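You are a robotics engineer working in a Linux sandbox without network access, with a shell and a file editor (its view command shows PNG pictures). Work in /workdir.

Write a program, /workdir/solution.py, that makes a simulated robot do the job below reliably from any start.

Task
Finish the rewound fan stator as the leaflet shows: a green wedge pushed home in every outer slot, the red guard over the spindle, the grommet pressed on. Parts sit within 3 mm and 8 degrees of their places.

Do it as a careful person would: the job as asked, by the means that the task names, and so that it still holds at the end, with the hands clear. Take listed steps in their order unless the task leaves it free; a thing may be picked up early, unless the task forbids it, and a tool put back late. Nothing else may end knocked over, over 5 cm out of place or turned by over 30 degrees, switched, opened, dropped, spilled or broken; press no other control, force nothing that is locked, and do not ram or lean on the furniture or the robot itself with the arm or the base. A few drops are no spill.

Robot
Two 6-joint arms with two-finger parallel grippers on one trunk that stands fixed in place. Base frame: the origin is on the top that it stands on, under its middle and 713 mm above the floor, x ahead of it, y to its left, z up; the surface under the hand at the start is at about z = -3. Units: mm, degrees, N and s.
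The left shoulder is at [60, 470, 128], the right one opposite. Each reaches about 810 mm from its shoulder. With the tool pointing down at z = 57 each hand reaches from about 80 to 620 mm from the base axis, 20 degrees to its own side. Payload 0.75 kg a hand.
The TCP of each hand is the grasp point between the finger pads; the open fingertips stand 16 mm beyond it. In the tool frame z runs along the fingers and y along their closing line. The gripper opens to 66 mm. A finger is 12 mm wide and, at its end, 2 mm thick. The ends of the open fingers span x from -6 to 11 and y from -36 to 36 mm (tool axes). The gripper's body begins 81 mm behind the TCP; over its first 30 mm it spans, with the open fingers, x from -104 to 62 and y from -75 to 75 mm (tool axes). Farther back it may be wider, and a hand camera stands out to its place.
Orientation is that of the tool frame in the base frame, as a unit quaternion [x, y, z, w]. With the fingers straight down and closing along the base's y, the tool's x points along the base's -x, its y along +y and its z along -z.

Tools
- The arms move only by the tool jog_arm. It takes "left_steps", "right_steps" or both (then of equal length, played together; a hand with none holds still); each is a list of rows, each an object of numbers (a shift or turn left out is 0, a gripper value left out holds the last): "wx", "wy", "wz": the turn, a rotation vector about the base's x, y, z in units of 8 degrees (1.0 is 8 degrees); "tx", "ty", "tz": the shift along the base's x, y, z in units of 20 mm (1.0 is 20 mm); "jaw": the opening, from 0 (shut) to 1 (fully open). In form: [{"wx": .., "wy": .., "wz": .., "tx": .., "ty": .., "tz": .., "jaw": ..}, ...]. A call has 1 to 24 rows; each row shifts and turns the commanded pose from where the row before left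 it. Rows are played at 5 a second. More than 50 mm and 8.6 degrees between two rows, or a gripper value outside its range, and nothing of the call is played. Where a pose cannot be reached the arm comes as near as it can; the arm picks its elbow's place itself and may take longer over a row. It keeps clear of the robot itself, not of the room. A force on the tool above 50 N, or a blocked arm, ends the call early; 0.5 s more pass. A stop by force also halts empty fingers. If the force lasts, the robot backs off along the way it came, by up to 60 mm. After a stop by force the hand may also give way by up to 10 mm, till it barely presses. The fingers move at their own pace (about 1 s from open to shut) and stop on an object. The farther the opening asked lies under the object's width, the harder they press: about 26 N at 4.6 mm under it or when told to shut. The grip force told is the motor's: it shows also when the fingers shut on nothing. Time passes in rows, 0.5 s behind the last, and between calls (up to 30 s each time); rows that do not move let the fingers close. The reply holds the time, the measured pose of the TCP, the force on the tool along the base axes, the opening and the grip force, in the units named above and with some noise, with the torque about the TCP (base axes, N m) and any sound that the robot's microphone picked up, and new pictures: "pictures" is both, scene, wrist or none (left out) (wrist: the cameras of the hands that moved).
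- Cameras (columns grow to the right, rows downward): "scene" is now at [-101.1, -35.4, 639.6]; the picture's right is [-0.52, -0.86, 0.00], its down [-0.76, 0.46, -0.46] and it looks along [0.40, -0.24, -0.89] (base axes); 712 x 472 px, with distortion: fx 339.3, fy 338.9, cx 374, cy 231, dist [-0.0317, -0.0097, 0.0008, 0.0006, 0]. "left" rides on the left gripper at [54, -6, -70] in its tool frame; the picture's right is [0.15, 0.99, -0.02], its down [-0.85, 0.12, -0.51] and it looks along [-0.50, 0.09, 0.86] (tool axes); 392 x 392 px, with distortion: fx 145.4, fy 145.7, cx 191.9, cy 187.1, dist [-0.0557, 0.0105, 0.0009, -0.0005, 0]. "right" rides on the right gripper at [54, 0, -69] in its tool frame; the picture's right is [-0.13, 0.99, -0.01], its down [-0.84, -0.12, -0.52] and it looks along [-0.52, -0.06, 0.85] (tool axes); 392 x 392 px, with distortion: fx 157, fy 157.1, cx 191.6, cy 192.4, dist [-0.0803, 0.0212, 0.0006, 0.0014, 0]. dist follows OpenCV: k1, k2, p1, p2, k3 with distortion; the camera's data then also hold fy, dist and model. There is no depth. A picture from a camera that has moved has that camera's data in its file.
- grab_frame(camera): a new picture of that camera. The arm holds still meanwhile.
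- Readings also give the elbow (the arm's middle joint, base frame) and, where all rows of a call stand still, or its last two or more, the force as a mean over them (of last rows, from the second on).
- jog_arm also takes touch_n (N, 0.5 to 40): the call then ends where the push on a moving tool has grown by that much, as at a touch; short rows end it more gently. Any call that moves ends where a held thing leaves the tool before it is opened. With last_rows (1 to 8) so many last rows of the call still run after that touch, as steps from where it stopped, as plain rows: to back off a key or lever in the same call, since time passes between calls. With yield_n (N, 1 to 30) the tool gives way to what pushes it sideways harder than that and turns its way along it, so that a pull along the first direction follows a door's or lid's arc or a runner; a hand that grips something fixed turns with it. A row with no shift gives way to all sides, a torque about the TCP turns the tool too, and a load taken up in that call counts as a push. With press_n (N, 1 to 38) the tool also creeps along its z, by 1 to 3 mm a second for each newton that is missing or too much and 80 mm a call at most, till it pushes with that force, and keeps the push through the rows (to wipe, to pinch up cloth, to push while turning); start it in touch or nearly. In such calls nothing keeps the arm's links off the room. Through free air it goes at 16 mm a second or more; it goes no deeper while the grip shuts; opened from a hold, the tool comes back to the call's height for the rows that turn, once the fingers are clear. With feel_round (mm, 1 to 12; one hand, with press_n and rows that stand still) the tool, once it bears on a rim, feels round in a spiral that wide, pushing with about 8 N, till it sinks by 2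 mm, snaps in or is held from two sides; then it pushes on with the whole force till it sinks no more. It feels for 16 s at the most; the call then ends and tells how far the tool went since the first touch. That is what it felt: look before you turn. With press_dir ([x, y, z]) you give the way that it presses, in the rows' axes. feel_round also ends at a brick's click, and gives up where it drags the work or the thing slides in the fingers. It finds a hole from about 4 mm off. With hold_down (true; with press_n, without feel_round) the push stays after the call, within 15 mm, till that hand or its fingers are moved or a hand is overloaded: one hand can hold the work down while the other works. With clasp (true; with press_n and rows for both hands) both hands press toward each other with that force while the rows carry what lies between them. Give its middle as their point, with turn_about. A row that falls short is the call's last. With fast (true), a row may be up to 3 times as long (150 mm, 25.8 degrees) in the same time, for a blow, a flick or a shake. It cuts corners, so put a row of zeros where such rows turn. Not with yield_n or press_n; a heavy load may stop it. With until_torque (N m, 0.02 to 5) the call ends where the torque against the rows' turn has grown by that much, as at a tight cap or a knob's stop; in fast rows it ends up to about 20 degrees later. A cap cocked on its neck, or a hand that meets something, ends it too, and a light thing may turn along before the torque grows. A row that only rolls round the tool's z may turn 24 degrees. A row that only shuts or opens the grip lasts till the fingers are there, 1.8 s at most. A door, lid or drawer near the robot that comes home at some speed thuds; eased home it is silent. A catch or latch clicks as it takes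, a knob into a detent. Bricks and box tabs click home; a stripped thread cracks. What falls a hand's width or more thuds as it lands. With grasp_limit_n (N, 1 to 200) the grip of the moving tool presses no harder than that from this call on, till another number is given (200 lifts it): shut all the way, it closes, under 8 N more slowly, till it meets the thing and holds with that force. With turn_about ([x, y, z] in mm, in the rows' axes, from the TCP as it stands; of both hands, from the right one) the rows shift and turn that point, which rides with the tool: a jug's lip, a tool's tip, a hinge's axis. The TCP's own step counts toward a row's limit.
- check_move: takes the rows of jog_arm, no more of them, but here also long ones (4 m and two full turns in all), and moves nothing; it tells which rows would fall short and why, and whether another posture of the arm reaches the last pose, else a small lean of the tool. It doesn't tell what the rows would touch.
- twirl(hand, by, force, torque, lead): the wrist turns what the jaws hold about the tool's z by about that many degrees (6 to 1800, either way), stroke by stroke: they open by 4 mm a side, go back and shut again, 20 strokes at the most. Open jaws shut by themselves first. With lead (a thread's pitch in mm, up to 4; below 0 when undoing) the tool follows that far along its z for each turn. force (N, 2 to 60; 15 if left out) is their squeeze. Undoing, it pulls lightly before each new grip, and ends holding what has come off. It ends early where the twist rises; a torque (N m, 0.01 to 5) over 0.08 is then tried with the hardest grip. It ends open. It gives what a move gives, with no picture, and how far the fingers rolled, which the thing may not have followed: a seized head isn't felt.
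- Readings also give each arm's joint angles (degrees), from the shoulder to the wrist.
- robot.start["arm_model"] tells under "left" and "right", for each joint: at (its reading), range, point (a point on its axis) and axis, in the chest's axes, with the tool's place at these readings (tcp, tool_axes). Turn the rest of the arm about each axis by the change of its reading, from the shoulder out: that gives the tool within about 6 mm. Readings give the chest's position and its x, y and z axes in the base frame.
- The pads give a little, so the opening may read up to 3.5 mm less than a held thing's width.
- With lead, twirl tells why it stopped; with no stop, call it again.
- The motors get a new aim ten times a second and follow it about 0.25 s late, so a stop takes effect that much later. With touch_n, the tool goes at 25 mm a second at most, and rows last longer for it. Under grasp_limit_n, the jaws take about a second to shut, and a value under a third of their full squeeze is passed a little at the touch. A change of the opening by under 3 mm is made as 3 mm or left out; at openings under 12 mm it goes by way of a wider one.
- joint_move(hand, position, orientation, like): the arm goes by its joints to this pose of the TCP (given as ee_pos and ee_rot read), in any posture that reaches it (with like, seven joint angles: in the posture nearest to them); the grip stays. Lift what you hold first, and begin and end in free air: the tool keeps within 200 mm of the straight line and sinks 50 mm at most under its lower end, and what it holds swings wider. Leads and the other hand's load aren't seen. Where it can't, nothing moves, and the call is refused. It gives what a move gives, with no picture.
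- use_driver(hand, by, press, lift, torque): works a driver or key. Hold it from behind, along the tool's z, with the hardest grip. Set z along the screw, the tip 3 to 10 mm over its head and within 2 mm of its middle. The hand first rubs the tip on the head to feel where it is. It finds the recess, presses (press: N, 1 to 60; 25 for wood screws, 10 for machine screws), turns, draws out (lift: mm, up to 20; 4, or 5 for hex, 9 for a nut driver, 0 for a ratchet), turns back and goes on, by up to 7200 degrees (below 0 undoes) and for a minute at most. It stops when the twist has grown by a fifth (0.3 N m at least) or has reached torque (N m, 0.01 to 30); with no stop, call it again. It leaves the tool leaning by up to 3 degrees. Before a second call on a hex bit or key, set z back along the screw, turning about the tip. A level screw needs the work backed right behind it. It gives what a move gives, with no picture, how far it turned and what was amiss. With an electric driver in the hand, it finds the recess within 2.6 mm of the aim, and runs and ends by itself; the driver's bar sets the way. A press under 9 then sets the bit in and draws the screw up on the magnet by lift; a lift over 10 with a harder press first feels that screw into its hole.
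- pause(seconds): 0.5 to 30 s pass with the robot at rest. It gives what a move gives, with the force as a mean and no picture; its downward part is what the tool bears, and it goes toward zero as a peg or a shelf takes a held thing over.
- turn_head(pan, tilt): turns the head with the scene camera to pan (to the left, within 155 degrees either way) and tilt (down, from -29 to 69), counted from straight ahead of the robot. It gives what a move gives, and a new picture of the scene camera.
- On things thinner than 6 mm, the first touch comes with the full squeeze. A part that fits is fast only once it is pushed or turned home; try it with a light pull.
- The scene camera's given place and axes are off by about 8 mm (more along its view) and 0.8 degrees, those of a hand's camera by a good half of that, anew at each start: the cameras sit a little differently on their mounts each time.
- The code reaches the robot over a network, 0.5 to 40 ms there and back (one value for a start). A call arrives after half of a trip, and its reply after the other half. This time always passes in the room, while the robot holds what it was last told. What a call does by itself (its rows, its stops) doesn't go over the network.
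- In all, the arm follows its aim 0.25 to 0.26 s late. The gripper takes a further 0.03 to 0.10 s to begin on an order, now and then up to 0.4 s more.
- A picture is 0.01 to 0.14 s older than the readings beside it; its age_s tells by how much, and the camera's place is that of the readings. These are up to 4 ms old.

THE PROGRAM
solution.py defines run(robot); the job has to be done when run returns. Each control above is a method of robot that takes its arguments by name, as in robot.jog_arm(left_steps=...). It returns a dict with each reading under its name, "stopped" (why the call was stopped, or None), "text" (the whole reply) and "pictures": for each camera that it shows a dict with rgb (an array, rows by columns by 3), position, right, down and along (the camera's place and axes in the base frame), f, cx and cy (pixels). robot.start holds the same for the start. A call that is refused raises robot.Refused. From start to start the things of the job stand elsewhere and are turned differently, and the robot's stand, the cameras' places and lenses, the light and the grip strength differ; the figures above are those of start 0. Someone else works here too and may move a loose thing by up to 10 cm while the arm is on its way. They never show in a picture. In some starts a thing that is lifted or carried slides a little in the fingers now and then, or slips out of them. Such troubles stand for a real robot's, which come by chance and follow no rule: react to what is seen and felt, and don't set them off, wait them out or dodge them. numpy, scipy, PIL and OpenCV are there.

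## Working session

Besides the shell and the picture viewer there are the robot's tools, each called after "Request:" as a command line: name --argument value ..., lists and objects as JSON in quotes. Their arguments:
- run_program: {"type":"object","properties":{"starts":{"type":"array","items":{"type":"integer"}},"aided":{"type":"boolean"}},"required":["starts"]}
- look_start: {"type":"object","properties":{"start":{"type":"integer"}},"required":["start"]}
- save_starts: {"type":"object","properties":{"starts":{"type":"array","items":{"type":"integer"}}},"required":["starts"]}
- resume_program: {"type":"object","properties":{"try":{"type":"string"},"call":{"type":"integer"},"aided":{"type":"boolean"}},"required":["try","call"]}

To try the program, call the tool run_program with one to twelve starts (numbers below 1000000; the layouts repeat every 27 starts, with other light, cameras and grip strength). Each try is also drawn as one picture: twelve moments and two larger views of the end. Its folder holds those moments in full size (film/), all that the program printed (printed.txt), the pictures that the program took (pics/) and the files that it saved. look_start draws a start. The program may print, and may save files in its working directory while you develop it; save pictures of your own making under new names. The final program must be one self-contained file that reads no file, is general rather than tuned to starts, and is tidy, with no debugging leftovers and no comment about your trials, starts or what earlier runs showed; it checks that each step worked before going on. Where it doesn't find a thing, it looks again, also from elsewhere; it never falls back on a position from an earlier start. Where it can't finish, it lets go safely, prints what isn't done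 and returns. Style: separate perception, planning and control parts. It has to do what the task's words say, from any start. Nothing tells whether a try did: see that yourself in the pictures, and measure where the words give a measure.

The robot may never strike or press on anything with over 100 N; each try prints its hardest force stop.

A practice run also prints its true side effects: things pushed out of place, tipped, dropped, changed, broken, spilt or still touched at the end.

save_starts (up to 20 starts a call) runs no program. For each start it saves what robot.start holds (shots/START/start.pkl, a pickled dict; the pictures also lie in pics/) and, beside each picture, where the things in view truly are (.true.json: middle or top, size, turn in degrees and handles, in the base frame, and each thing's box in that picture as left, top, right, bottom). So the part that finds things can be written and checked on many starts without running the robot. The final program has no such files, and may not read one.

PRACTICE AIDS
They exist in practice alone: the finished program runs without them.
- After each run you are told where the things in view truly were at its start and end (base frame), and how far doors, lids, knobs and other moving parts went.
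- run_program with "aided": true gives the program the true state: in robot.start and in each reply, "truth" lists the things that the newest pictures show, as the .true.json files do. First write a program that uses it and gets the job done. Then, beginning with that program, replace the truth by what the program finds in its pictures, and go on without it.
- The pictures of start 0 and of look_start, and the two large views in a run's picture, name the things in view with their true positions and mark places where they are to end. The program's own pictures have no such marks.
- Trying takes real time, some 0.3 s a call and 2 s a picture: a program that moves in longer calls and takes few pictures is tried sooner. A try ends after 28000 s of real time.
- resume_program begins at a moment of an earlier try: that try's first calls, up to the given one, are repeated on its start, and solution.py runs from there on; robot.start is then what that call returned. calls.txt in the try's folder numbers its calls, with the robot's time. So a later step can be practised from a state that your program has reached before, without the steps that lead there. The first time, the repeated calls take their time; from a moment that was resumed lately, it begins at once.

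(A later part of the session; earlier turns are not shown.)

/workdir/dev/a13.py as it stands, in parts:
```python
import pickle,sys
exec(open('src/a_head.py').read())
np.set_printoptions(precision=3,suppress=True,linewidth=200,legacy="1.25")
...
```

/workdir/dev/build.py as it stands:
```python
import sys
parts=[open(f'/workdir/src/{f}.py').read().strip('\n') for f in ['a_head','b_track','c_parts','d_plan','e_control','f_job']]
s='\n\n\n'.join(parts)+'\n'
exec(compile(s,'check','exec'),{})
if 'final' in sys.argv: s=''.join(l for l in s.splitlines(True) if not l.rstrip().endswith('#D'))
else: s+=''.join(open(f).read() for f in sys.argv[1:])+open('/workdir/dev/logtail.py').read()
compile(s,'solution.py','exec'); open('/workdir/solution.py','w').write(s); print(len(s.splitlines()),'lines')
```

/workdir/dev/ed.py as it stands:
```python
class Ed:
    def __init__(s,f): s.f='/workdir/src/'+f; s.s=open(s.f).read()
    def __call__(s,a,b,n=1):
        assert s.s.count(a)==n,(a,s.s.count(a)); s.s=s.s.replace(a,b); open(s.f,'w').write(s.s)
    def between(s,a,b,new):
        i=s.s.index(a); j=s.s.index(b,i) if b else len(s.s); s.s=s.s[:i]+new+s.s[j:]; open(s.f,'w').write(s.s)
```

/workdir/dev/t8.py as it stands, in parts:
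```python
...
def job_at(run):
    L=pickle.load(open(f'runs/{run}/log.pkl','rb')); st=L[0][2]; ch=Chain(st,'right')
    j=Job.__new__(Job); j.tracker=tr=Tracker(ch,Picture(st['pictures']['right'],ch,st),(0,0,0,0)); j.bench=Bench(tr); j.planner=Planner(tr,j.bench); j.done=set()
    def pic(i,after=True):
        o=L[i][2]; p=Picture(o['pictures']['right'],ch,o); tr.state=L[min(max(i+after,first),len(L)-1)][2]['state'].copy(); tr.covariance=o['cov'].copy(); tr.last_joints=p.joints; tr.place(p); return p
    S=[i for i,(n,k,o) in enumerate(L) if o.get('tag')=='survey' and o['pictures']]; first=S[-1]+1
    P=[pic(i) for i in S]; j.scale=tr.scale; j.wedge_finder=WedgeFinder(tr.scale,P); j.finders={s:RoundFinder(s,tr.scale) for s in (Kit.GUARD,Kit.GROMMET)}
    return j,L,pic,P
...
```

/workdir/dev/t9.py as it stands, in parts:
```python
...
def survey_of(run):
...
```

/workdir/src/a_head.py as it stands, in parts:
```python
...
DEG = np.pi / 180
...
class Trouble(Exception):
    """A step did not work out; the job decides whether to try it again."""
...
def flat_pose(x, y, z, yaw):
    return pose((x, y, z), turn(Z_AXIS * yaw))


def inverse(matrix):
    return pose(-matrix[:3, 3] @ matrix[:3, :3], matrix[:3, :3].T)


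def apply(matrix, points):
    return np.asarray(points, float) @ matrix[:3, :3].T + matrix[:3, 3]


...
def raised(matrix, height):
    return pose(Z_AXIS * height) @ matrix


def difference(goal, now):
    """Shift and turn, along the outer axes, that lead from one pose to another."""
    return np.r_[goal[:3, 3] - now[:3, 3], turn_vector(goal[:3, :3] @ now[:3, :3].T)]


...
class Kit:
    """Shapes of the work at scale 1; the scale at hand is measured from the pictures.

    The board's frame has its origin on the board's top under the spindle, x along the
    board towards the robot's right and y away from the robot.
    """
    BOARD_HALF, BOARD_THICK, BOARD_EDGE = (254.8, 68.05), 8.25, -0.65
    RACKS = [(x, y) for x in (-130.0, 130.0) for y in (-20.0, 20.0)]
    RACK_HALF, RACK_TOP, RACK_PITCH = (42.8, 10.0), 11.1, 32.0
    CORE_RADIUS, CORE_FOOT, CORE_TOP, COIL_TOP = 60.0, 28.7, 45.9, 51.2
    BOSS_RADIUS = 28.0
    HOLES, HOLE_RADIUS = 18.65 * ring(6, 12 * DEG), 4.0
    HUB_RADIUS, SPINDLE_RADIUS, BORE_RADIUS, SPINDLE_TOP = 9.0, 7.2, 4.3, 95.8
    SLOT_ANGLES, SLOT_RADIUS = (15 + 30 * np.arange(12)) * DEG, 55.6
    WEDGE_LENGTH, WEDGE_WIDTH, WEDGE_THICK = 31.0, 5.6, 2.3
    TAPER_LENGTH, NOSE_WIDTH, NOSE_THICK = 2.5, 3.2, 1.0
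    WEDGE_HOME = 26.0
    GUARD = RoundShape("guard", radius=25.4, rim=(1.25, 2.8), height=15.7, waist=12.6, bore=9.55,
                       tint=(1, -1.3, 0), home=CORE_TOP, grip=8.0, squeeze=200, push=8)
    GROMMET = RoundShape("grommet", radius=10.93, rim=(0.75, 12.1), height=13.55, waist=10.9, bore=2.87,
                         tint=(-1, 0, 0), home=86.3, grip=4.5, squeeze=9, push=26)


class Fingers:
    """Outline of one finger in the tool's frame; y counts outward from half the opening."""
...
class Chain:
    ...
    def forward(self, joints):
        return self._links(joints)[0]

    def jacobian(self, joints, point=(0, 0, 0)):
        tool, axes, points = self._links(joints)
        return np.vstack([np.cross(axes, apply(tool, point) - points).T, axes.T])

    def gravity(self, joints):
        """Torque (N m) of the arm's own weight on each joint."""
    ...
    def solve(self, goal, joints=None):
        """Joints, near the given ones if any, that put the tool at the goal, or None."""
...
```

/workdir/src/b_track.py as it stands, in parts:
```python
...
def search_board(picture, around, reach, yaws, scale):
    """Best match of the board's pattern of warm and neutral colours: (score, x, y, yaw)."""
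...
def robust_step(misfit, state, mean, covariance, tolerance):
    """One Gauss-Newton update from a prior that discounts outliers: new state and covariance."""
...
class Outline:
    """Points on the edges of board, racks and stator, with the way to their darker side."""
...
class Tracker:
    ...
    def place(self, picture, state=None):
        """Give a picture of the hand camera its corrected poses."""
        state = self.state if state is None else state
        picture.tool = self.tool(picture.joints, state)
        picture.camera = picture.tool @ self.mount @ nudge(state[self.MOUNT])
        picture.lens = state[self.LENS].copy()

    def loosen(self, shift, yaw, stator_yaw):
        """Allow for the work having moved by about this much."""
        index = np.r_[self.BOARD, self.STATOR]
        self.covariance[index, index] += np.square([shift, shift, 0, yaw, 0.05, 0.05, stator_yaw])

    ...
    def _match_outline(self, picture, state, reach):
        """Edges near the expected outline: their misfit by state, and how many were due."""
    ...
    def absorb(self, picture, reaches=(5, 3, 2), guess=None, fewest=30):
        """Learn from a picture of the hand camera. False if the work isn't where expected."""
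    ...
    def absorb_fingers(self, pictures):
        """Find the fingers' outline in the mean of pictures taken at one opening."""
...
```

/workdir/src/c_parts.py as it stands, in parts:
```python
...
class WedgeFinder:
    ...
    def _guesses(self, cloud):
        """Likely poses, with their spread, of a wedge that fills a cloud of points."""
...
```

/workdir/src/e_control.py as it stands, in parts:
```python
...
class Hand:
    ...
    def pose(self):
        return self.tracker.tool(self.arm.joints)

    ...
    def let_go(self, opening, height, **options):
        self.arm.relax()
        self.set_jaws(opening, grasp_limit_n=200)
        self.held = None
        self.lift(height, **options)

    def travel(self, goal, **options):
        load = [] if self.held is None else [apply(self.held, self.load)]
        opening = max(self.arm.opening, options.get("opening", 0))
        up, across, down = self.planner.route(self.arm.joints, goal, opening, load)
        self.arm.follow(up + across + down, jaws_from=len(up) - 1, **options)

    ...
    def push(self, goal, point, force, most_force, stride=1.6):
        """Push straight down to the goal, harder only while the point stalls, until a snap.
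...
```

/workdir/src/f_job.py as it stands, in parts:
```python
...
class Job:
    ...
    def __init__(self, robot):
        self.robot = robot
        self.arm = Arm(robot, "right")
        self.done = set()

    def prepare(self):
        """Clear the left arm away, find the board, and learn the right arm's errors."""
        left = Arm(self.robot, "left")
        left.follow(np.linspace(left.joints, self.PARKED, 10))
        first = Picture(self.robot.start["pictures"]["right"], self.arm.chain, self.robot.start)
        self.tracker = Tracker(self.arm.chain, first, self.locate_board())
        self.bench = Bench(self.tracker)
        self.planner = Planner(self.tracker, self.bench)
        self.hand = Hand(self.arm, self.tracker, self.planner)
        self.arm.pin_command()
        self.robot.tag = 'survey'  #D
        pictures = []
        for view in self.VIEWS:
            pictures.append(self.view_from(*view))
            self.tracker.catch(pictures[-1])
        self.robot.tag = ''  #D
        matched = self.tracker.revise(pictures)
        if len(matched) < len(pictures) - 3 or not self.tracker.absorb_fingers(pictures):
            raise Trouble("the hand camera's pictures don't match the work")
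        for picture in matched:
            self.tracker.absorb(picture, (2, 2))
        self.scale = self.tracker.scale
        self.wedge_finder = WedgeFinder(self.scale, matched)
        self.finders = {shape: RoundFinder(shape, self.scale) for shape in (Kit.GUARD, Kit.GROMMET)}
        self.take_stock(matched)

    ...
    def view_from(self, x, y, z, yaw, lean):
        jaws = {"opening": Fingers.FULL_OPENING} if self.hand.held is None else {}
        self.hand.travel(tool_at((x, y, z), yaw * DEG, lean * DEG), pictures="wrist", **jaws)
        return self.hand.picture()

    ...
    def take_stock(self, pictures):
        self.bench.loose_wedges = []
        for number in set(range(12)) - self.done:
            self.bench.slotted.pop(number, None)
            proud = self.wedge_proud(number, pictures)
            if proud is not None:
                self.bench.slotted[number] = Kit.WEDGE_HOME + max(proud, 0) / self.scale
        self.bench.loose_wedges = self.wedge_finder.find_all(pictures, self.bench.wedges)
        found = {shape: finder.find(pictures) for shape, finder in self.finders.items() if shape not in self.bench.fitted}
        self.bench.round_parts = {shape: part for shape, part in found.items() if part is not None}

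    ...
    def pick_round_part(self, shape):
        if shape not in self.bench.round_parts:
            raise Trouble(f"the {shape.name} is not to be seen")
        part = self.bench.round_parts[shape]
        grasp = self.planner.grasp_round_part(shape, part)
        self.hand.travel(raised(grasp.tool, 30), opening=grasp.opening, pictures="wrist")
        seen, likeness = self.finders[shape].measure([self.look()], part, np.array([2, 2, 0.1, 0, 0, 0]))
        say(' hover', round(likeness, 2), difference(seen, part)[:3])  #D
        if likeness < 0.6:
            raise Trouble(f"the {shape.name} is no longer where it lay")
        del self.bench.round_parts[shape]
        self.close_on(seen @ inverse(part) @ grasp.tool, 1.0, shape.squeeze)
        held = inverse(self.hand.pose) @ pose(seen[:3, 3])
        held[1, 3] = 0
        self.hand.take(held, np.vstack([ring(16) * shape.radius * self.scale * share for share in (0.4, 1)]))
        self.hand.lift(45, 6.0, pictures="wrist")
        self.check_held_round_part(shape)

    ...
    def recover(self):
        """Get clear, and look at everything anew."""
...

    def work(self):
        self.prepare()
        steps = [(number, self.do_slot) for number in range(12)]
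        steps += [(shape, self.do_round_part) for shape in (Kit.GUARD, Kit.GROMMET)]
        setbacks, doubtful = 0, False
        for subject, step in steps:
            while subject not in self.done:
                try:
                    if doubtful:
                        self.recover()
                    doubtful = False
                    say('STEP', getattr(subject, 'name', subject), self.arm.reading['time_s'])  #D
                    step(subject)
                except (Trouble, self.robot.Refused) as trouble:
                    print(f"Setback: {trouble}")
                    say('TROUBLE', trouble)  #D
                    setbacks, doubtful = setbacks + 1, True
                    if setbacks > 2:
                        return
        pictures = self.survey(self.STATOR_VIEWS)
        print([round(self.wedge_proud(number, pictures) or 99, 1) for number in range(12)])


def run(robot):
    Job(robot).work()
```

```bash
cd /workdir && cat > dev/t10.py <<'E'
_n=__name__; __name__='x'
exec(open('dev/t9.py').read())
import copy
def freefit(tr,p,scale):
    best=None
    for trial in range(1):
        t=copy.deepcopy(tr); t.state[24]=scale
        s=np.full(34,1e-6); s[9:12]=15; s[12:15]=4*DEG; s[27]=1*DEG; t.covariance=np.diag(s**2); t.last_joints=p.joints
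        ok=t.absorb(p,(12,10,7,5,5,3,3,2,2))
    return p.camera.copy(),p.quality,t
if _n=='__main__':
  for run in sys.argv[1:]:
    tr,P,M,L=survey_of(run); ch=tr.chain
    T=[t for o in L[:17] for t in o[2].get('truth') or []]; b=[t for t in T if 'board' in t['name']][0]
    scale=b['size'][0]/(2*254.8); print(run,b,scale,tr.scale)
    B=flat_pose(*b['centre'][:2],b['foot_top_z'][0]+8.25*scale,b['yaw']*DEG)
    for p in P:
        cam,q,t=freefit(tr,p,scale); nominal=ch.forward(p.joints)@tr.mount
        true_tool=B@cam@inverse(tr.mount); d=difference(true_tool,ch.forward(p.joints))
        e=np.linalg.solve(ch.jacobian(p.joints),d)
        print(q,'q',np.round(p.joints/DEG),'d',d*[1,1,1,57.3,57.3,57.3],'e',e/DEG,'g',ch.gravity(p.joints)[1:5])
E
python dev/t10.py 021_start36 021_start41 021_start42
```

```text
021_start36 {'name': 'wedging board', 'centre': [221.0, -127.0, 16.0], 'size': [538.0, 144.0, 39.0], 'yaw': -90.0, 'tilt': 0, 'foot_top_z': [-4.0, 35.0]} 1.0557299843014127 1.0594012878328192
(279, 289) q [64.  4. 87. -0. 89. 64.] d [ 5.77 -6.8  -0.54 -3.18 -2.74  3.6 ] e [ 0.79  0.42 -0.43 -3.84  1.67 -2.79] g [5.72 4.05 0.   0.  ]
(126, 250) q [ 63.  -1.  99.   4.  80. -24.] d [ 13.28 -11.99  -0.65  -2.23  -3.28   4.13] e [-0.65 -0.37  0.39 -3.88  0.71 -4.15] g [ 5.22  4.02 -0.06  0.02]
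(258, 276) q [ 49. -16. 117.   4.  78.  33.] d [ 6.92 -9.33 -0.3  -3.69 -2.33  4.42] e [ 0.64  0.51 -0.59 -4.25  1.51 -2.85] g [ 3.48  3.98 -0.05  0.01]
(189, 194) q [ 48. -14. 129.   4.  64.  51.] d [ 3.85 -9.74 -0.55 -3.59 -1.97  5.1 ] e [ 0.82  0.17 -0.24 -4.24  1.56 -2.43] g [ 3.34  3.7  -0.05  0.02]
(125, 132) q [ 40. -11. 124.   5.  75.   8.] d [  7.08 -10.7    0.37  -3.32  -1.57   5.12] e [ 0.44  0.53 -0.74 -4.4   1.37 -2.86] g [ 3.64  3.58 -0.07 -0.13]
(164, 168) q [ 62. -20. 129.  -7.  70.  94.] d [ 4.27 -6.88  1.09 -3.36 -2.11  4.68] e [ 1.09  0.19 -0.13 -3.51  1.61 -2.67] g [2.88 3.85 0.1  0.02]
(199, 201) q [ 70.  28.  55.   3.  95. -46.] d [10.97  2.83 -2.03 -2.13 -3.55  3.26] e [ 0.54  2.58 -4.04 -4.02  2.42 -3.04] g [ 8.12  4.04 -0.05  0.02]
(192, 200) q [70. 36. 55.  3. 88. 73.] d [ 3.15 -6.66 -2.04 -2.67 -3.11  3.65] e [ 0.87  0.18 -0.08 -3.81  1.51 -2.6 ] g [ 8.81  4.06 -0.05  0.01]
(123, 130) q [72. 34. 57. -2. 79. 30.] d [ 7.78 -4.69 -2.11 -2.94 -3.71  3.47] e [ 0.47  0.86 -1.2  -3.92  1.89 -3.04] g [8.8  4.2  0.02 0.15]
(176, 197) q [64. 36. 56. 14. 87. 92.] d [-0.69 -6.1  -3.97 -2.49 -2.92  3.9 ] e [ 1.12  0.19 -0.17 -3.68  1.55 -2.35] g [ 8.8   4.06 -0.21  0.02]
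(244, 252) q [58.  8. 87.  3. 83. 61.] d [ 3.76 -7.66 -1.59 -3.34 -2.64  3.99] e [ 0.91  0.26 -0.22 -3.98  1.54 -2.59] g [ 6.22  4.05 -0.05  0.02]
021_start41 {'name': 'wedging board', 'centre': [281.0, -143.0, 11.0], 'size': [538.0, 144.0, 39.0], 'yaw': -80.0, 'tilt': 0, 'foot_top_z': [-9.0, 31.0]} 1.0557299843014127 1.0602206258795444
(272, 281) q [56.  6. 83.  0. 90. 46.] d [-2.53  6.94  2.8   3.81  1.54  0.42] e [-0.86 -0.71  0.41  3.42 -1.97 -1.27] g [ 6.01  4.05 -0.    0.  ]
(170, 267) q [ 54.   4.  95.  -3.  83. -45.] d [-8.33 -5.02  2.73  5.01  2.01  0.  ] e [-1.83 -3.65  3.85  4.5  -3.23 -2.36] g [ 5.65  3.96  0.05 -0.04]
(210, 221) q [ 39.  -4. 106.  -4.  79.  10.] d [-2.89  9.49  1.22  4.23  0.66 -0.27] e [-0.63 -0.78  0.41  3.72 -1.89 -1.06] g [ 4.77  3.92  0.06 -0.03]
(175, 177) q [ 38.  -2. 116.  -4.  67.  28.] d [-0.9   7.77  1.24  3.99  0.3  -1.09] e [-0.89 -0.78  0.44  3.57 -1.95 -1.17] g [ 4.73  3.65  0.06 -0.03]
(94, 96) q [ 33.   4. 108.  -7.  80. -11.] d [-3.11  9.69 -1.55  4.43  0.46 -0.81] e [-0.68 -0.78  0.71  3.94 -2.08 -1.16] g [ 5.23  3.57  0.09 -0.18]
(160, 160) q [ 46. -11. 122. -14.  66.  65.] d [-2.95  5.07  0.33  3.45  1.1  -0.54] e [-1.02 -0.88  0.38  3.36 -1.56 -1.38] g [3.9  3.82 0.19 0.03]
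(191, 191) q [ 67.  31.  52.  -5.  99. -63.] d [-11.16   5.66   1.63   3.23   3.08   0.87] e [-0.18 -1.48  1.93  4.12 -2.27 -0.4 ] g [ 8.34  3.98  0.07 -0.03]
(209, 210) q [67. 39. 52. -4. 91. 58.] d [-1.95  5.4   2.33  3.31  2.34  0.39] e [-0.86 -0.98  1.1   3.4  -2.37 -1.15] g [ 8.97  4.02  0.07 -0.03]
(119, 119) q [69. 36. 55. -7. 81. 15.] d [-4.23  6.97  3.58  3.17  2.58  0.46] e [-0.65 -0.62  0.3   3.66 -1.87 -1.  ] g [8.9  4.16 0.1  0.12]
(143, 169) q [63. 41. 47.  6. 95. 78.] d [-0.5   3.55  3.64  3.62  1.86  0.22] e [-0.99 -1.63  2.37  3.23 -2.98 -1.42] g [ 9.12  3.99 -0.08 -0.06]
(229, 231) q [53. 16. 78. -4. 88. 43.] d [-2.14  6.4   1.45  3.78  1.51  0.23] e [-0.85 -0.76  0.63  3.45 -2.05 -1.18] g [ 7.01  4.01  0.07 -0.03]
021_start42 {'name': 'wedging board', 'centre': [262.0, -224.0, 14.0], 'size': [533.0, 143.0, 39.0], 'yaw': -91.0, 'tilt': 0, 'foot_top_z': [-6.0, 33.0]} 1.0459183673469388 1.0451134241862705
(303, 304) q [48. -6. 98.  0. 88. 50.] d [ 0.48  3.95 -2.63  0.03 -1.59  0.58] e [ 1.1  -0.08  0.59 -1.16 -1.59  0.56] g [ 4.64  4.05 -0.    0.  ]
(222, 224) q [ 47. -11. 111.   1.  81. -42.] d [-0.8   2.03 -2.49  0.38 -1.38  0.79] e [ 0.88 -0.54  1.   -0.74 -1.69  0.2 ] g [ 4.    3.96 -0.02 -0.02]
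(229, 231) q [ 25. -20. 121.   1.  80.   7.] d [ 0.84  1.88 -2.58 -0.49 -1.55  0.74] e [ 1.21 -0.41  0.82 -1.1  -1.62  0.65] g [ 2.98  3.96 -0.01 -0.02]
(153, 153) q [ 23. -18. 132.   1.  67.  25.] d [ 1.36  1.81 -2.7  -0.59 -1.51  1.03] e [ 1.23 -0.18  0.7  -1.21 -1.69  0.67] g [ 2.94  3.69 -0.01 -0.01]
(98, 98) q [ 17. -12. 126.  -2.  77. -15.] d [ 0.13  0.11 -2.87 -0.35 -1.54  0.92] e [ 0.71 -0.69  1.12 -0.85 -1.79  0.19] g [ 3.49  3.54  0.02 -0.16]
(124, 124) q [ 34. -28. 138.  -8.  66.  64.] d [ 2.74  2.5  -2.1  -0.4  -1.42  0.99] e [ 1.23  0.21  0.44 -1.35 -1.5   0.93] g [2.02 3.86 0.11 0.06]
(162, 162) q [ 59.  13.  82.   1.  85. -59.] d [-1.72  2.39 -2.31  0.62 -1.05  0.72] e [ 0.65 -0.45  1.07 -0.59 -1.69 -0.04] g [ 6.68  4.01 -0.02 -0.01]
(168, 168) q [60. 21. 84.  1. 76. 61.] d [-1.18  4.95 -2.57  0.39 -1.48  0.85] e [ 0.92  0.11  0.31 -1.11 -1.51  0.34] g [ 7.36  3.9  -0.01 -0.01]
(108, 108) q [62. 19. 85. -3. 67. 20.] d [-2.12  4.97 -1.34  0.67 -1.38  0.76] e [ 0.89 -0.08  0.55 -1.02 -1.69  0.46] g [7.35 4.05 0.04 0.13]
(152, 152) q [54. 23. 80. 11. 80. 77.] d [-0.99  4.03 -3.02  0.12 -1.42  0.49] e [ 0.85  0.06  0.33 -1.02 -1.41  0.33] g [ 7.56  3.91 -0.16 -0.04]
(215, 215) q [ 43.  -0. 100.   1.  81.  44.] d [ 0.56  3.68 -2.69 -0.11 -1.56  0.7 ] e [ 1.03 -0.06  0.57 -1.15 -1.58  0.49] g [ 5.2   3.98 -0.01 -0.01]
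```

```bash
cd /workdir && cat > /tmp/e.py <<'E'
exec(open('dev/ed.py').read()); e=Ed('b_track.py')
e('''        """Edges near the expected outline: their misfit by state, and how many were due."""''',
  '''        """Edges near the expected outline: their misfit by state, the points due, those found."""''')
e('''        return misfit, len(index)

    def _stator_turn''','''        return misfit, index, index[clear]

    def _stator_turn''')
e.between('    def absorb(self, picture','    def follow_stator','''    def _prior(self, picture):
        """Mean and covariance of the state once the arm has moved on to this picture."""
        moved = np.abs(picture.joints - self.last_joints).max()
        fading = np.ones(len(self.state))
        fading[self.PLAY] = 0.9 * np.exp(-moved / (25 * DEG))
        return self.state * fading, self.covariance * np.outer(fading, fading) + np.diag((1 - fading ** 2) * self.SPREAD ** 2)

    def _fit(self, picture, reaches, guess=None):
        """The share is that of the edges which fit, across the board or along it if that is less."""
        mean, prior = self._prior(picture)
        state = mean if guess is None else guess
        for reach in reaches:
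            misfit, due, found = self._match_outline(picture, state, reach)
            state, covariance = robust_step(misfit, state, mean, prior, 0.25 * reach)
        fitting = found[np.abs(misfit(state)) < 0.7]
        got, wanted = ((self.outline.outward[index] ** 2).sum(0) + 4 for index in (fitting, due))
        return Fit((got / wanted).min(), len(fitting), state, covariance)

    def _adopt(self, picture, fit, least_share, fewest):
        accepted = fit.share >= least_share and fit.edges >= fewest
        picture.quality = round(fit.share, 2), fit.edges  #D
        if accepted:
            self.state, self.covariance, self.last_joints = fit.state, fit.covariance, picture.joints
        self.place(picture)
        return accepted

    def absorb(self, picture, reaches=(5, 3, 2), fewest=30):
        """Learn from a picture of the hand camera. False if the work isn't where expected."""
        return self._adopt(picture, self._fit(picture, reaches), 0.55, fewest)

''')
e.between('    def catch(self','    def absorb_fingers','''    def _guesses(self, picture):
        """States to begin a fit from: the expected one, the searched-for one, then ones near it."""
        yield self.state
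        _, x, y, yaw = search_board(picture, (0, 0, 0), 120, np.arange(-30, 31, 2) * DEG, self.scale)
        for aside in (0, 10, -10, 20, -20):
            guess = self.state.copy()
            guess[self.BOARD] = *apply(self.board, (x + aside, y, 0)), guess[self.BOARD][3] + yaw
            yield guess

    def catch(self, picture):
        """As absorb, for when the work may be some centimetres from where it is expected."""
        fits = []
        for guess in self._guesses(picture):
            fits.append(self._fit(picture, (10, 7, 5, 5, 3, 2), guess))
            self.place(picture)
            if fits[-1].share > 0.85 and fits[-1].edges > 30:
                break
        say('catch', [round(fit.share, 2) for fit in fits])  #D
        return self._adopt(picture, max(fits, key=lambda fit: fit.share * (fit.edges > 30)), 0.7, 30)

    def revise(self, pictures):
        """Go through the first pictures again, now that it is known how to read them."""
        guess, self.state = self.state, self.first_guess.copy()
        self.covariance = np.diag(self.SPREAD ** 2)
        taken = [picture for picture in pictures if self._adopt(picture, self._fit(picture, (4, 2), guess), 0.7, 30)]
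        for picture in taken:
            self.place(picture)
        return taken

''')
e('''class Tracker:''','''Fit = collections.namedtuple("Fit", "share edges state covariance")


class Tracker:''')
E
python /tmp/e.py && python dev/build.py && cat > dev/t11.py <<'E'
__name__='x'
exec(open('dev/t9.py').read())
import glob,multiprocessing as mp,io,contextlib
out=[]
def say(*a): out.append(a)
for run in sorted(r[5:] for p in sys.argv[1:] for r in glob.glob(f'runs/{p}*')):
    out.clear(); t=time.time(); tr,P,M,L=survey_of(run); m=tr.state[9:12].copy(); tr.absorb_fingers(P)
    print(run,len(M),min(p.quality[0] for p in P),[(i,a[1]) for i,a in enumerate(out) if a[0]=='catch' and len(a[1])>1],out[-1][1],m,tr.state[9:12]-m,round(time.time()-t,1))
E
nproc; (python dev/t11.py 021 > /tmp/1.txt & python dev/t11.py 020 > /tmp/2.txt & python dev/t11.py 017 > /tmp/3.txt; wait); cat /tmp/[123].txt
```

```text
1750 lines
2
021_start17 11 0.9 [] 66 [-3.63 -1.65  2.06] [ 0.1   0.49 -1.1 ] 1.9
021_start32 11 0.93 [(0, [0.3, 0.98])] 62 [-2.09  2.06  3.25] [-0.01  0.21 -0.71] 2.3
021_start36 11 0.89 [(0, [0.29, 0.92]), (1, [0.26, 0.93])] 66 [-5.84 -0.97 -1.27] [-0.27  0.02 -0.24] 3.2
021_start39 11 0.9 [] 65 [-3.86 -0.96 -2.72] [-0.06  0.69 -0.94] 2.2
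021_start4 11 0.93 [] 66 [-2.88 -1.37 -1.03] [-0.1   0.31 -1.  ] 2.1
021_start40 11 0.93 [] 65 [ 8.57  2.9  -2.32] [ 0.21  0.93 -1.53] 2.0
021_start41 11 0.95 [(0, [0.22, 0.95]), (1, [0.39, 0.98])] 57 [1.69 4.33 1.23] [-0.08  0.18 -0.62] 3.2
021_start42 11 0.97 [] 64 [ 1.48 -2.45  2.64] [-0.04  0.71 -1.09] 1.7
021_start43 11 0.97 [(1, [0.2, 0.97])] 61 [-1.96  2.3  10.44] [ 0.05  0.47 -0.88] 1.6
021_start7 11 0.94 [(0, [0.09, 0.94])] 66 [-3.13 -0.66 -2.93] [ 0.13  0.02 -0.48] 1.6
020_start30 11 0.95 [] 66 [-0.34 -3.89 -4.48] [ 0.17  0.44 -0.97] 2.1
020_start31 11 0.9 [] 64 [-3.06 -2.68 -3.89] [ 0.04  0.34 -1.02] 2.5
020_start33 11 0.96 [] 65 [ 1.26 -0.13 -3.29] [ 0.23  0.12 -0.22] 2.4
020_start34 11 0.92 [(0, [0.12, 0.95])] 66 [1.07 2.76 2.8 ] [ 0.92 -0.11  0.13] 2.8
020_start35 11 0.89 [(0, [0.14, 0.89])] 66 [  3.35  -2.71 -10.27] [ 0.27  0.16 -0.66] 2.7
020_start37 11 0.95 [] 66 [ 4.56 -0.93 -5.56] [-0.03  0.01 -0.41] 2.1
020_start38 11 0.95 [(0, [0.19, 0.95])] 66 [-1.  -5.3 -0.9] [ 0.04  0.14 -0.27] 2.7
020_start44 11 0.91 [] 66 [ 1.24  1.06 -0.13] [ 0.17  1.11 -1.8 ] 1.7
017_start0 11 0.94 [(1, [0.24, 0.96])] 64 [0.31 4.49 5.56] [ 0.19  0.56 -1.54] 2.5
017_start17 11 0.9 [] 65 [-3.65 -1.94  2.52] [ 0.12  0.77 -1.52] 2.2
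017_start2 11 0.86 [] 65 [-5.45 -1.78 -7.16] [ 0.15  0.67 -0.79] 2.0
017_start26 11 0.89 [] 66 [ 0.32 -0.05 -2.01] [ 0.34  0.44 -1.04] 2.1
017_start4 11 0.92 [] 66 [-2.93 -1.47 -1.13] [-0.09  0.42 -1.05] 1.8
017_start5 11 0.94 [(0, [0.15, 0.97])] 65 [-0.6  -5.86 -0.54] [ 0.23  0.6  -1.08] 2.5
017_start7 11 0.93 [(0, [0.11, 0.93])] 65 [-3.13 -0.67 -3.  ] [ 0.14  0.06 -0.47] 2.3
017_start9 11 0.88 [(0, [0.18, 0.92])] 59 [3.77 0.73 1.79] [ 0.22 -0.2  -0.07] 2.4
```

```bash
cd /workdir && ls runs | tr '\n' ' '; du -sh runs; df -h . | tail -1; cat > dev/t12.py <<'E'
__name__='x'
exec(open('dev/t8.py').read())
import glob
def say(*a): pass
for run in sorted(r[5:] for p in sys.argv[1:] for r in glob.glob(f'runs/{p}*')):
    if run in('021_start36','021_start41'): continue
    j,L,pic,P=job_at(run); Q=[]
    for i in range(18,len(L)):
        if 'right' in L[i][2].get('pictures',{}):
            p=pic(i,False); j.tracker.last_joints=p.joints+.3; j.tracker.loosen(.15,.05*DEG,.5*DEG)
            if 'fit_round_part' in L[i][2]['stack']: j.tracker.covered={Outline.HOLE,Outline.BORE}
            j.tracker.absorb(p,fewest=0); Q.append((*p.quality,i))
    print(run,sorted(Q)[:4],min(q[1] for q in Q))
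E
(python dev/t12.py 021 > /tmp/1.txt & python dev/t12.py 020 > /tmp/2.txt; wait); cat /tmp/[12].txt
```

```text
002_start1 004_start0 005_start0 006_start0 006_start27 007_start1 007_start17 007_start2 007_start4 007_start7 007_start9 008_start0 009_start1 010_start0 011_start0 012_start0 013_start1 013_start3 014_start1 015_start1 016_start1 016_start2 016_start26 016_start3 017_start0 017_start17 017_start2 017_start26 017_start4 017_start5 017_start7 017_start9 018_start7 019_start7 020_start30 020_start31 020_start33 020_start34 020_start35 020_start37 020_start38 020_start44 021_start17 021_start32 021_start36 021_start39 021_start4 021_start40 021_start41 021_start42 021_start43 021_start7 2.1G	runs
/dev/vda        252G  3.6G   78G   5% /
021_start17 [(0.77, 54, 415), (0.85, 48, 408), (0.88, 66, 337), (0.9, 77, 349)] 23
021_start32 [(0.89, 72, 76), (0.9, 70, 23), (0.9, 81, 54), (0.91, 103, 81)] 31
021_start39 [(0.89, 60, 348), (0.89, 67, 351), (0.9, 125, 309), (0.93, 137, 289)] 60
021_start4 [(0.84, 79, 358), (0.86, 94, 43), (0.87, 149, 324), (0.92, 58, 72)] 26
021_start40 [(0.88, 106, 276), (0.88, 115, 263), (0.9, 33, 302), (0.94, 67, 42)] 33
021_start42 [(0.75, 35, 401), (0.94, 69, 303), (0.94, 101, 285), (0.94, 112, 302)] 35
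021_start43 [(0.87, 41, 405), (0.9, 52, 203), (0.93, 23, 402), (0.93, 54, 230)] 23
021_start7 [(0.73, 49, 390), (0.9, 70, 393), (0.9, 194, 206), (0.92, 101, 290)] 49
020_start30 [(0.76, 43, 342), (0.83, 85, 201), (0.85, 105, 207), (0.88, 40, 336)] 40
020_start31 [(0.85, 63, 373), (0.87, 157, 338), (0.89, 151, 321), (0.92, 98, 46)] 21
020_start33 [(0.82, 47, 370), (0.84, 104, 318), (0.84, 110, 299), (0.91, 103, 99)] 38
020_start34 [(0.78, 46, 419), (0.91, 118, 383), (0.91, 125, 363), (0.92, 192, 26)] 45
020_start35 [(0.88, 57, 410), (0.91, 175, 212), (0.91, 186, 196), (0.93, 137, 148)] 51
020_start37 [(0.78, 35, 361), (0.92, 108, 22), (0.93, 158, 208), (0.93, 168, 190)] 33
020_start38 [(0.73, 52, 357), (0.84, 145, 131), (0.89, 79, 158), (0.89, 152, 320)] 44
020_start44 [(0.8, 51, 401), (0.83, 59, 330), (0.85, 46, 396), (0.89, 78, 339)] 21
```

```bash
cd /workdir && cat > dev/held.py <<'E'
import sys,glob,re,numpy as np
for r in sorted(r for p in sys.argv[1:] for r in glob.glob(f'runs/{p}_*')):
    for l in open(r+'/out.txt'):
        if ' held' in l:
            v=np.array(re.findall(r'\[([^\]]*)\]',l)[-1].split(),float)
            if np.linalg.norm(v[:3])>1.8 or np.linalg.norm(v[3:])>4 or float(l.split()[2])<.6: print(r[5:],re.sub(' +',' ',l.strip()))
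E
python dev/held.py 020 021; grep -h -B12 -A3 "pushed -2.8" runs/021_start4/out.txt | cut -c1-110;  grep -h " held" runs/021_start4/out.txt | tail -4
```

```text
020_start30 262 held 0.76 [ 4.35 -0.12 43.45] [-1.83 0.03 -0.29 0.4 -1.71 -0. ] 1.1
020_start31 321 held 0.92 [ 3.25 -0.09 43.06] [-1.86 0.13 0.03 0.09 -3.01 0.01] 1.3
020_start33 99 held 0.0 [ 3.24 -0.27 45.86] [-0.7 0.22 -0.02 -0.54 -1.11 -0.01] 1.4
020_start33 122 held 0.0 [ 3.66 0. 45.7 ] [-1. 0.02 -0.03 -0.04 -1.47 0. ] 1.4
020_start33 125 held 0.0 [ 3.66 0. 45.7 ] [-0.93 0.13 -0.04 -0.42 -1.4 0. ] 1.4
020_start33 150 held 0.0 [ 4.03 0. 45.72] [-0.31 0.12 -0. -0.15 -0.43 -0. ] 1.4
020_start33 265 held 0.0 [ 3.26 -0.27 45.45] [-0.61 0.28 -0.1 -0.38 -0.55 -0.01] 1.4
020_start33 373 held 0.55 [ 4.2 0.07 23.35] [-0.1 -0.25 0.07 0.09 -0.39 -0.02] 28.3
020_start33 415 held 0.42 [ 3.06 0. 20.67] [ 1.03 0.21 0.44 -0.02 0.32 -0. ] 19.1
020_start38 112 held 0.9 [ 3.21 0.05 44.61] [-2.18 -0.04 -0.52 0.03 -2.37 0.01] 1.4
020_start44 85 held 0.0 [ 0.98 -0.17 42.66] [-0.18 0.15 0.03 -0.4 -0.37 -0.02] 1.2
020_start44 115 held 0.89 [ 2.7 0. 42.06] [-1.91 -0.11 -0.11 0.3 -2.75 0. ] 1.2
020_start44 118 held 0.0 [ 0.79 -0.11 41.95] [-0.2 0.09 -0.01 -0.15 -0.33 -0.01] 1.2
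020_start44 271 held 0.0 [ 2.73 -0.02 41.47] [-0.15 -0.12 -0.02 0.2 -0.15 -0. ] 1.2
020_start44 303 held 0.0 [ 3.32 -0.11 41.98] [-0.32 -0.07 -0.03 0.09 -0.46 -0. ] 1.2
020_start44 442 held 0.58 [ 2.98 0. 19.79] [-0.07 -0.06 0.1 0.01 0.05 -0. ] 17.5
021_start32 84 held 0.84 [ 3.52 0.26 43.81] [-2.27 -0.55 -0.3 0.48 -2.04 0.01] 1.2
021_start32 118 held 0.82 [ 4.82 -0.02 44.31] [-2.36 -0.54 -0.24 0.44 -2.11 -0.04] 1.2
021_start32 153 held 0.86 [ 3.42 0.42 44.48] [-1.76 -0.57 -0.22 0.47 -1.31 0. ] 1.2
021_start32 302 held 0.0 [ 3.12 -0.01 43.54] [-1.79 -0.27 -0.15 0.41 -2.37 -0.02] 1.2
021_start32 436 held 0.52 [ 3.46 0. 20.89] [-0.16 -0.09 0.06 0.02 0.01 -0. ] 17.6
021_start39 109 held 0.64 [ 3.3 -0.02 42.86] [ 1.25 -2.23 0.07 3.59 1.41 -0.01] 1.4
021_start39 261 held 0.26 [ 3.61 0.06 44.12] [-0.26 -1.39 -0.14 2.15 -0.22 0.08] 1.4
021_start39 289 held 0.58 [ 3.41 0.02 43.12] [-0.65 -0.75 -0.15 1.04 -0.78 0. ] 1.4
021_start4 283 held 0.0 [ 3.4 0.05 43.46] [-0.55 0.04 -0.01 -0. -0.87 -0. ] 1.1
021_start4 309 held 0.0 [ 2.97 0.02 40.79] [-0.54 0.01 0.04 0.04 -0.97 -0.01] 1.1
021_start40 95 held 0.84 [ 3.68 -0.66 43.39] [-2.05 0.35 -0.08 -0.91 -3.11 -0.02] 1.2
021_start40 355 held 0.49 [ 3.16 0. 19.78] [ 0.3 0.14 0.15 0. 0.1 -0. ] 17.8
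021_start42 119 held 0.0 [ 3.14 -0.03 42.55] [-0.49 -0.33 0.02 0.79 -0.69 0.02] 1.3
021_start42 285 held 0.0 [ 1.52 -0.11 42.58] [-1.27 0.05 -0.13 0.26 -1.34 0.01] 1.3
021_start42 448 held 0.32 [ 3.24 0. 19.68] [-0.14 -0.06 0.16 0. -0.06 -0. ] 18.9
021_start43 270 held 0.51 [ 3.75 0.11 43.64] [-0.9 -0.25 0.11 0.45 -1.73 -0.01] 1.5
021_start43 297 held 0.0 [ 3.39 -0.04 43.5 ] [-0.25 -0. 0.04 0.02 -0.5 -0. ] 1.5
021_start43 445 held 0.5 [ 1.47 0. 20.3 ] [ 0.44 0.07 0.22 -0.04 0.12 -0. ] 18.2
021_start7 113 held 0.0 [ 3.64 -0.14 43.05] [-0.33 -0.38 -0.06 0.7 -0.35 0.03] 1.3
406   lowered [0.26 0.63 1.21]
407    push 0.5 [-0.01  0.52 -1.9 ] [0.17, 0.92, 4.79] 22.4
408    push 0.3 [-0.29  0.31  0.08] [0.38, 0.08, 5.15] 22.4
410    push 1 [-0.35 -0.28 -4.06] [0.84, 2.07, 13.92] 22.4
411    push 1 [-0.34 -0.53 -3.83] [0.36, 1.61, 15.29] 22.4
412    push 2.1 [-0.17 -0.55 -2.95] [1.32, 1.89, 14.33] 22.4
413    push 2.1 [-0.17 -0.55 -2.95] [0.76, 1.16, 15.05] 22.4
414    push 3.5 [-0.48 -0.67 -2.13] [2.31, 3.18, 15.82] 22.4
415    push 3.5 [-0.54 -0.82 -1.74] [1.89, 2.91, 16.13] 22.0
416    push 5.0 [-0.53 -0.82 -1.65] [0.2, 0.32, 15.69] 22.0
417    push 6.7 [-0.56 -0.74 -1.14] [2.17, 2.46, 16.79] 22.0
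418    push 8.8 [-0.41 -0.51 -0.15] [2.22, 2.62, 16.57] 22.0
418  pushed -2.8 False 22.0
421    follow [ 0. -0. -1. -0.  1.  0.] [ 0.04 -0.14  0.12 -0.02 -0.16 -0.03]
421   route 35.3 156
422    follow [-0.  1. -1. -0.  0.  1.] [ 0.08 -0.21  0.03 -0.03 -0.21 -0.14]
358  held 0.76 [ 2.09  0.   23.15] [ 0.12 -0.05 -0.1   0.26  0.21  0.  ] 26.6
361  held 0.81 [ 2.21 -0.05 23.06] [ 0.12  0.1   0.14 -0.16 -0.27 -0.  ] 26.6
402  held 0.81 [ 3.73  0.   20.61] [-0.16  0.06  0.02  0.05  0.2   0.  ] 20.5
405  held 0.84 [ 3.57  0.06 20.64] [ 0.23  0.02 -0.05  0.07  0.45  0.  ] 22.8
```

```bash
cd /workdir && cat > /tmp/e.py <<'E'
exec(open('dev/ed.py').read()); e=Ed('f_job.py')
e.between('    def work(self):','def run(robot)','''    def see_through(self, subject):
        """Work on a slot or a round part until it is done, looking anew after each setback."""
        step, doubtful = self.do_round_part if subject in Kit.ROUND_PARTS else self.do_slot, False
        while subject not in self.done:
            try:
                if doubtful:
                    self.recover()
                doubtful = False
                say('STEP', getattr(subject, 'name', subject), self.arm.reading['time_s'])  #D
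                step(subject)
            except self.troubles as trouble:
                say('TROUBLE', trouble)  #D
                self.setbacks, doubtful = self.setbacks + 1, True
                if self.setbacks > self.MOST_SETBACKS:
                    raise
                print(f"Setback: {trouble}. Looking again.")

    def withdraw(self):
        """Set down what the hand still holds, and take the hand clear of the work."""
        if self.hand is not None:
            with contextlib.suppress(*self.troubles):
                self.hand.put_back()
            with contextlib.suppress(*self.troubles):
                self.view_from(*self.VIEWS[0])

    def work(self):
        subjects = [*Kit.SLOTS, *Kit.ROUND_PARTS]
        try:
            self.prepare()
            for subject in subjects:
                self.see_through(subject)
        except self.troubles as trouble:
            print(f"Giving up: {trouble}.")
        self.withdraw()
        undone = [f"the {subject.name}" if subject in Kit.ROUND_PARTS else f"wedge {subject + 1}"
                  for subject in subjects if subject not in self.done]
        print(f"Not done: {', '.join(undone)}." if undone else "All wedges, the guard and the grommet are home.")


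''')
e('''        self.done = set()

''','''        self.troubles = (Trouble, robot.Refused)
        self.done, self.setbacks = set(), 0
        self.tracker = self.bench = self.planner = self.hand = None
        self.scale = self.wedge_finder = self.finders = None

''')
e('for shape in (Kit.GUARD, Kit.GROMMET)}','for shape in Kit.ROUND_PARTS}')
e('set(range(12)) - self.done','set(Kit.SLOTS) - self.done')
e('''        held = inverse(self.hand.pose) @ pose(seen[:3, 3])
''','''        if not -9 < self.arm.opening - 2 * shape.waist * self.scale < 4:
            self.hand.let_go(Fingers.FULL_OPENING, 30)
            raise Trouble(f"the fingers didn't close on the {shape.name}'s waist")
        held = inverse(self.hand.pose) @ pose(seen[:3, 3])
''')
e=Ed('a_head.py')
e('''    SLOT_ANGLES, SLOT_RADIUS = (15 + 30 * np.arange(12)) * DEG, 55.6''','''    SLOTS = range(12)
    SLOT_ANGLES, SLOT_RADIUS = (15 + 30 * np.array(SLOTS)) * DEG, 55.6''')
e('''squeeze=9, push=26)
''','''squeeze=9, push=26)
    ROUND_PARTS = (GUARD, GROMMET)
''')
e=Ed('e_control.py')
e('''    def travel(self, goal, **options):''','''    def put_back(self):
        """Set a held part down gently where it was taken from."""
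        if self.held is not None:
            goal = self.taken_from @ inverse(self.held)
            self.travel(raised(goal, 16))
            self.push(goal, self.held[:3, 3], 0.5, 3)
            self.let_go(self.arm.opening + 8, 40)

    def travel(self, goal, **options):''')
E
python /tmp/e.py && python dev/build.py; grep -h " shut" runs/02[01]_*/out.txt | awk '$3>5{printf "%s ",$3}'
```

```text
1782 lines
26.6 19.8 26.6 20.5 28.3 20.0 26.2 20.5 28.3 22.4 28.0 21.2 28.1 20.2 26.2 17.7 26.0 20.8 26.9 17.6 26.9 22.3 26.6 20.5 26.6 17.8 26.3 18.8 27.2 18.5 26.2 19.2 
```

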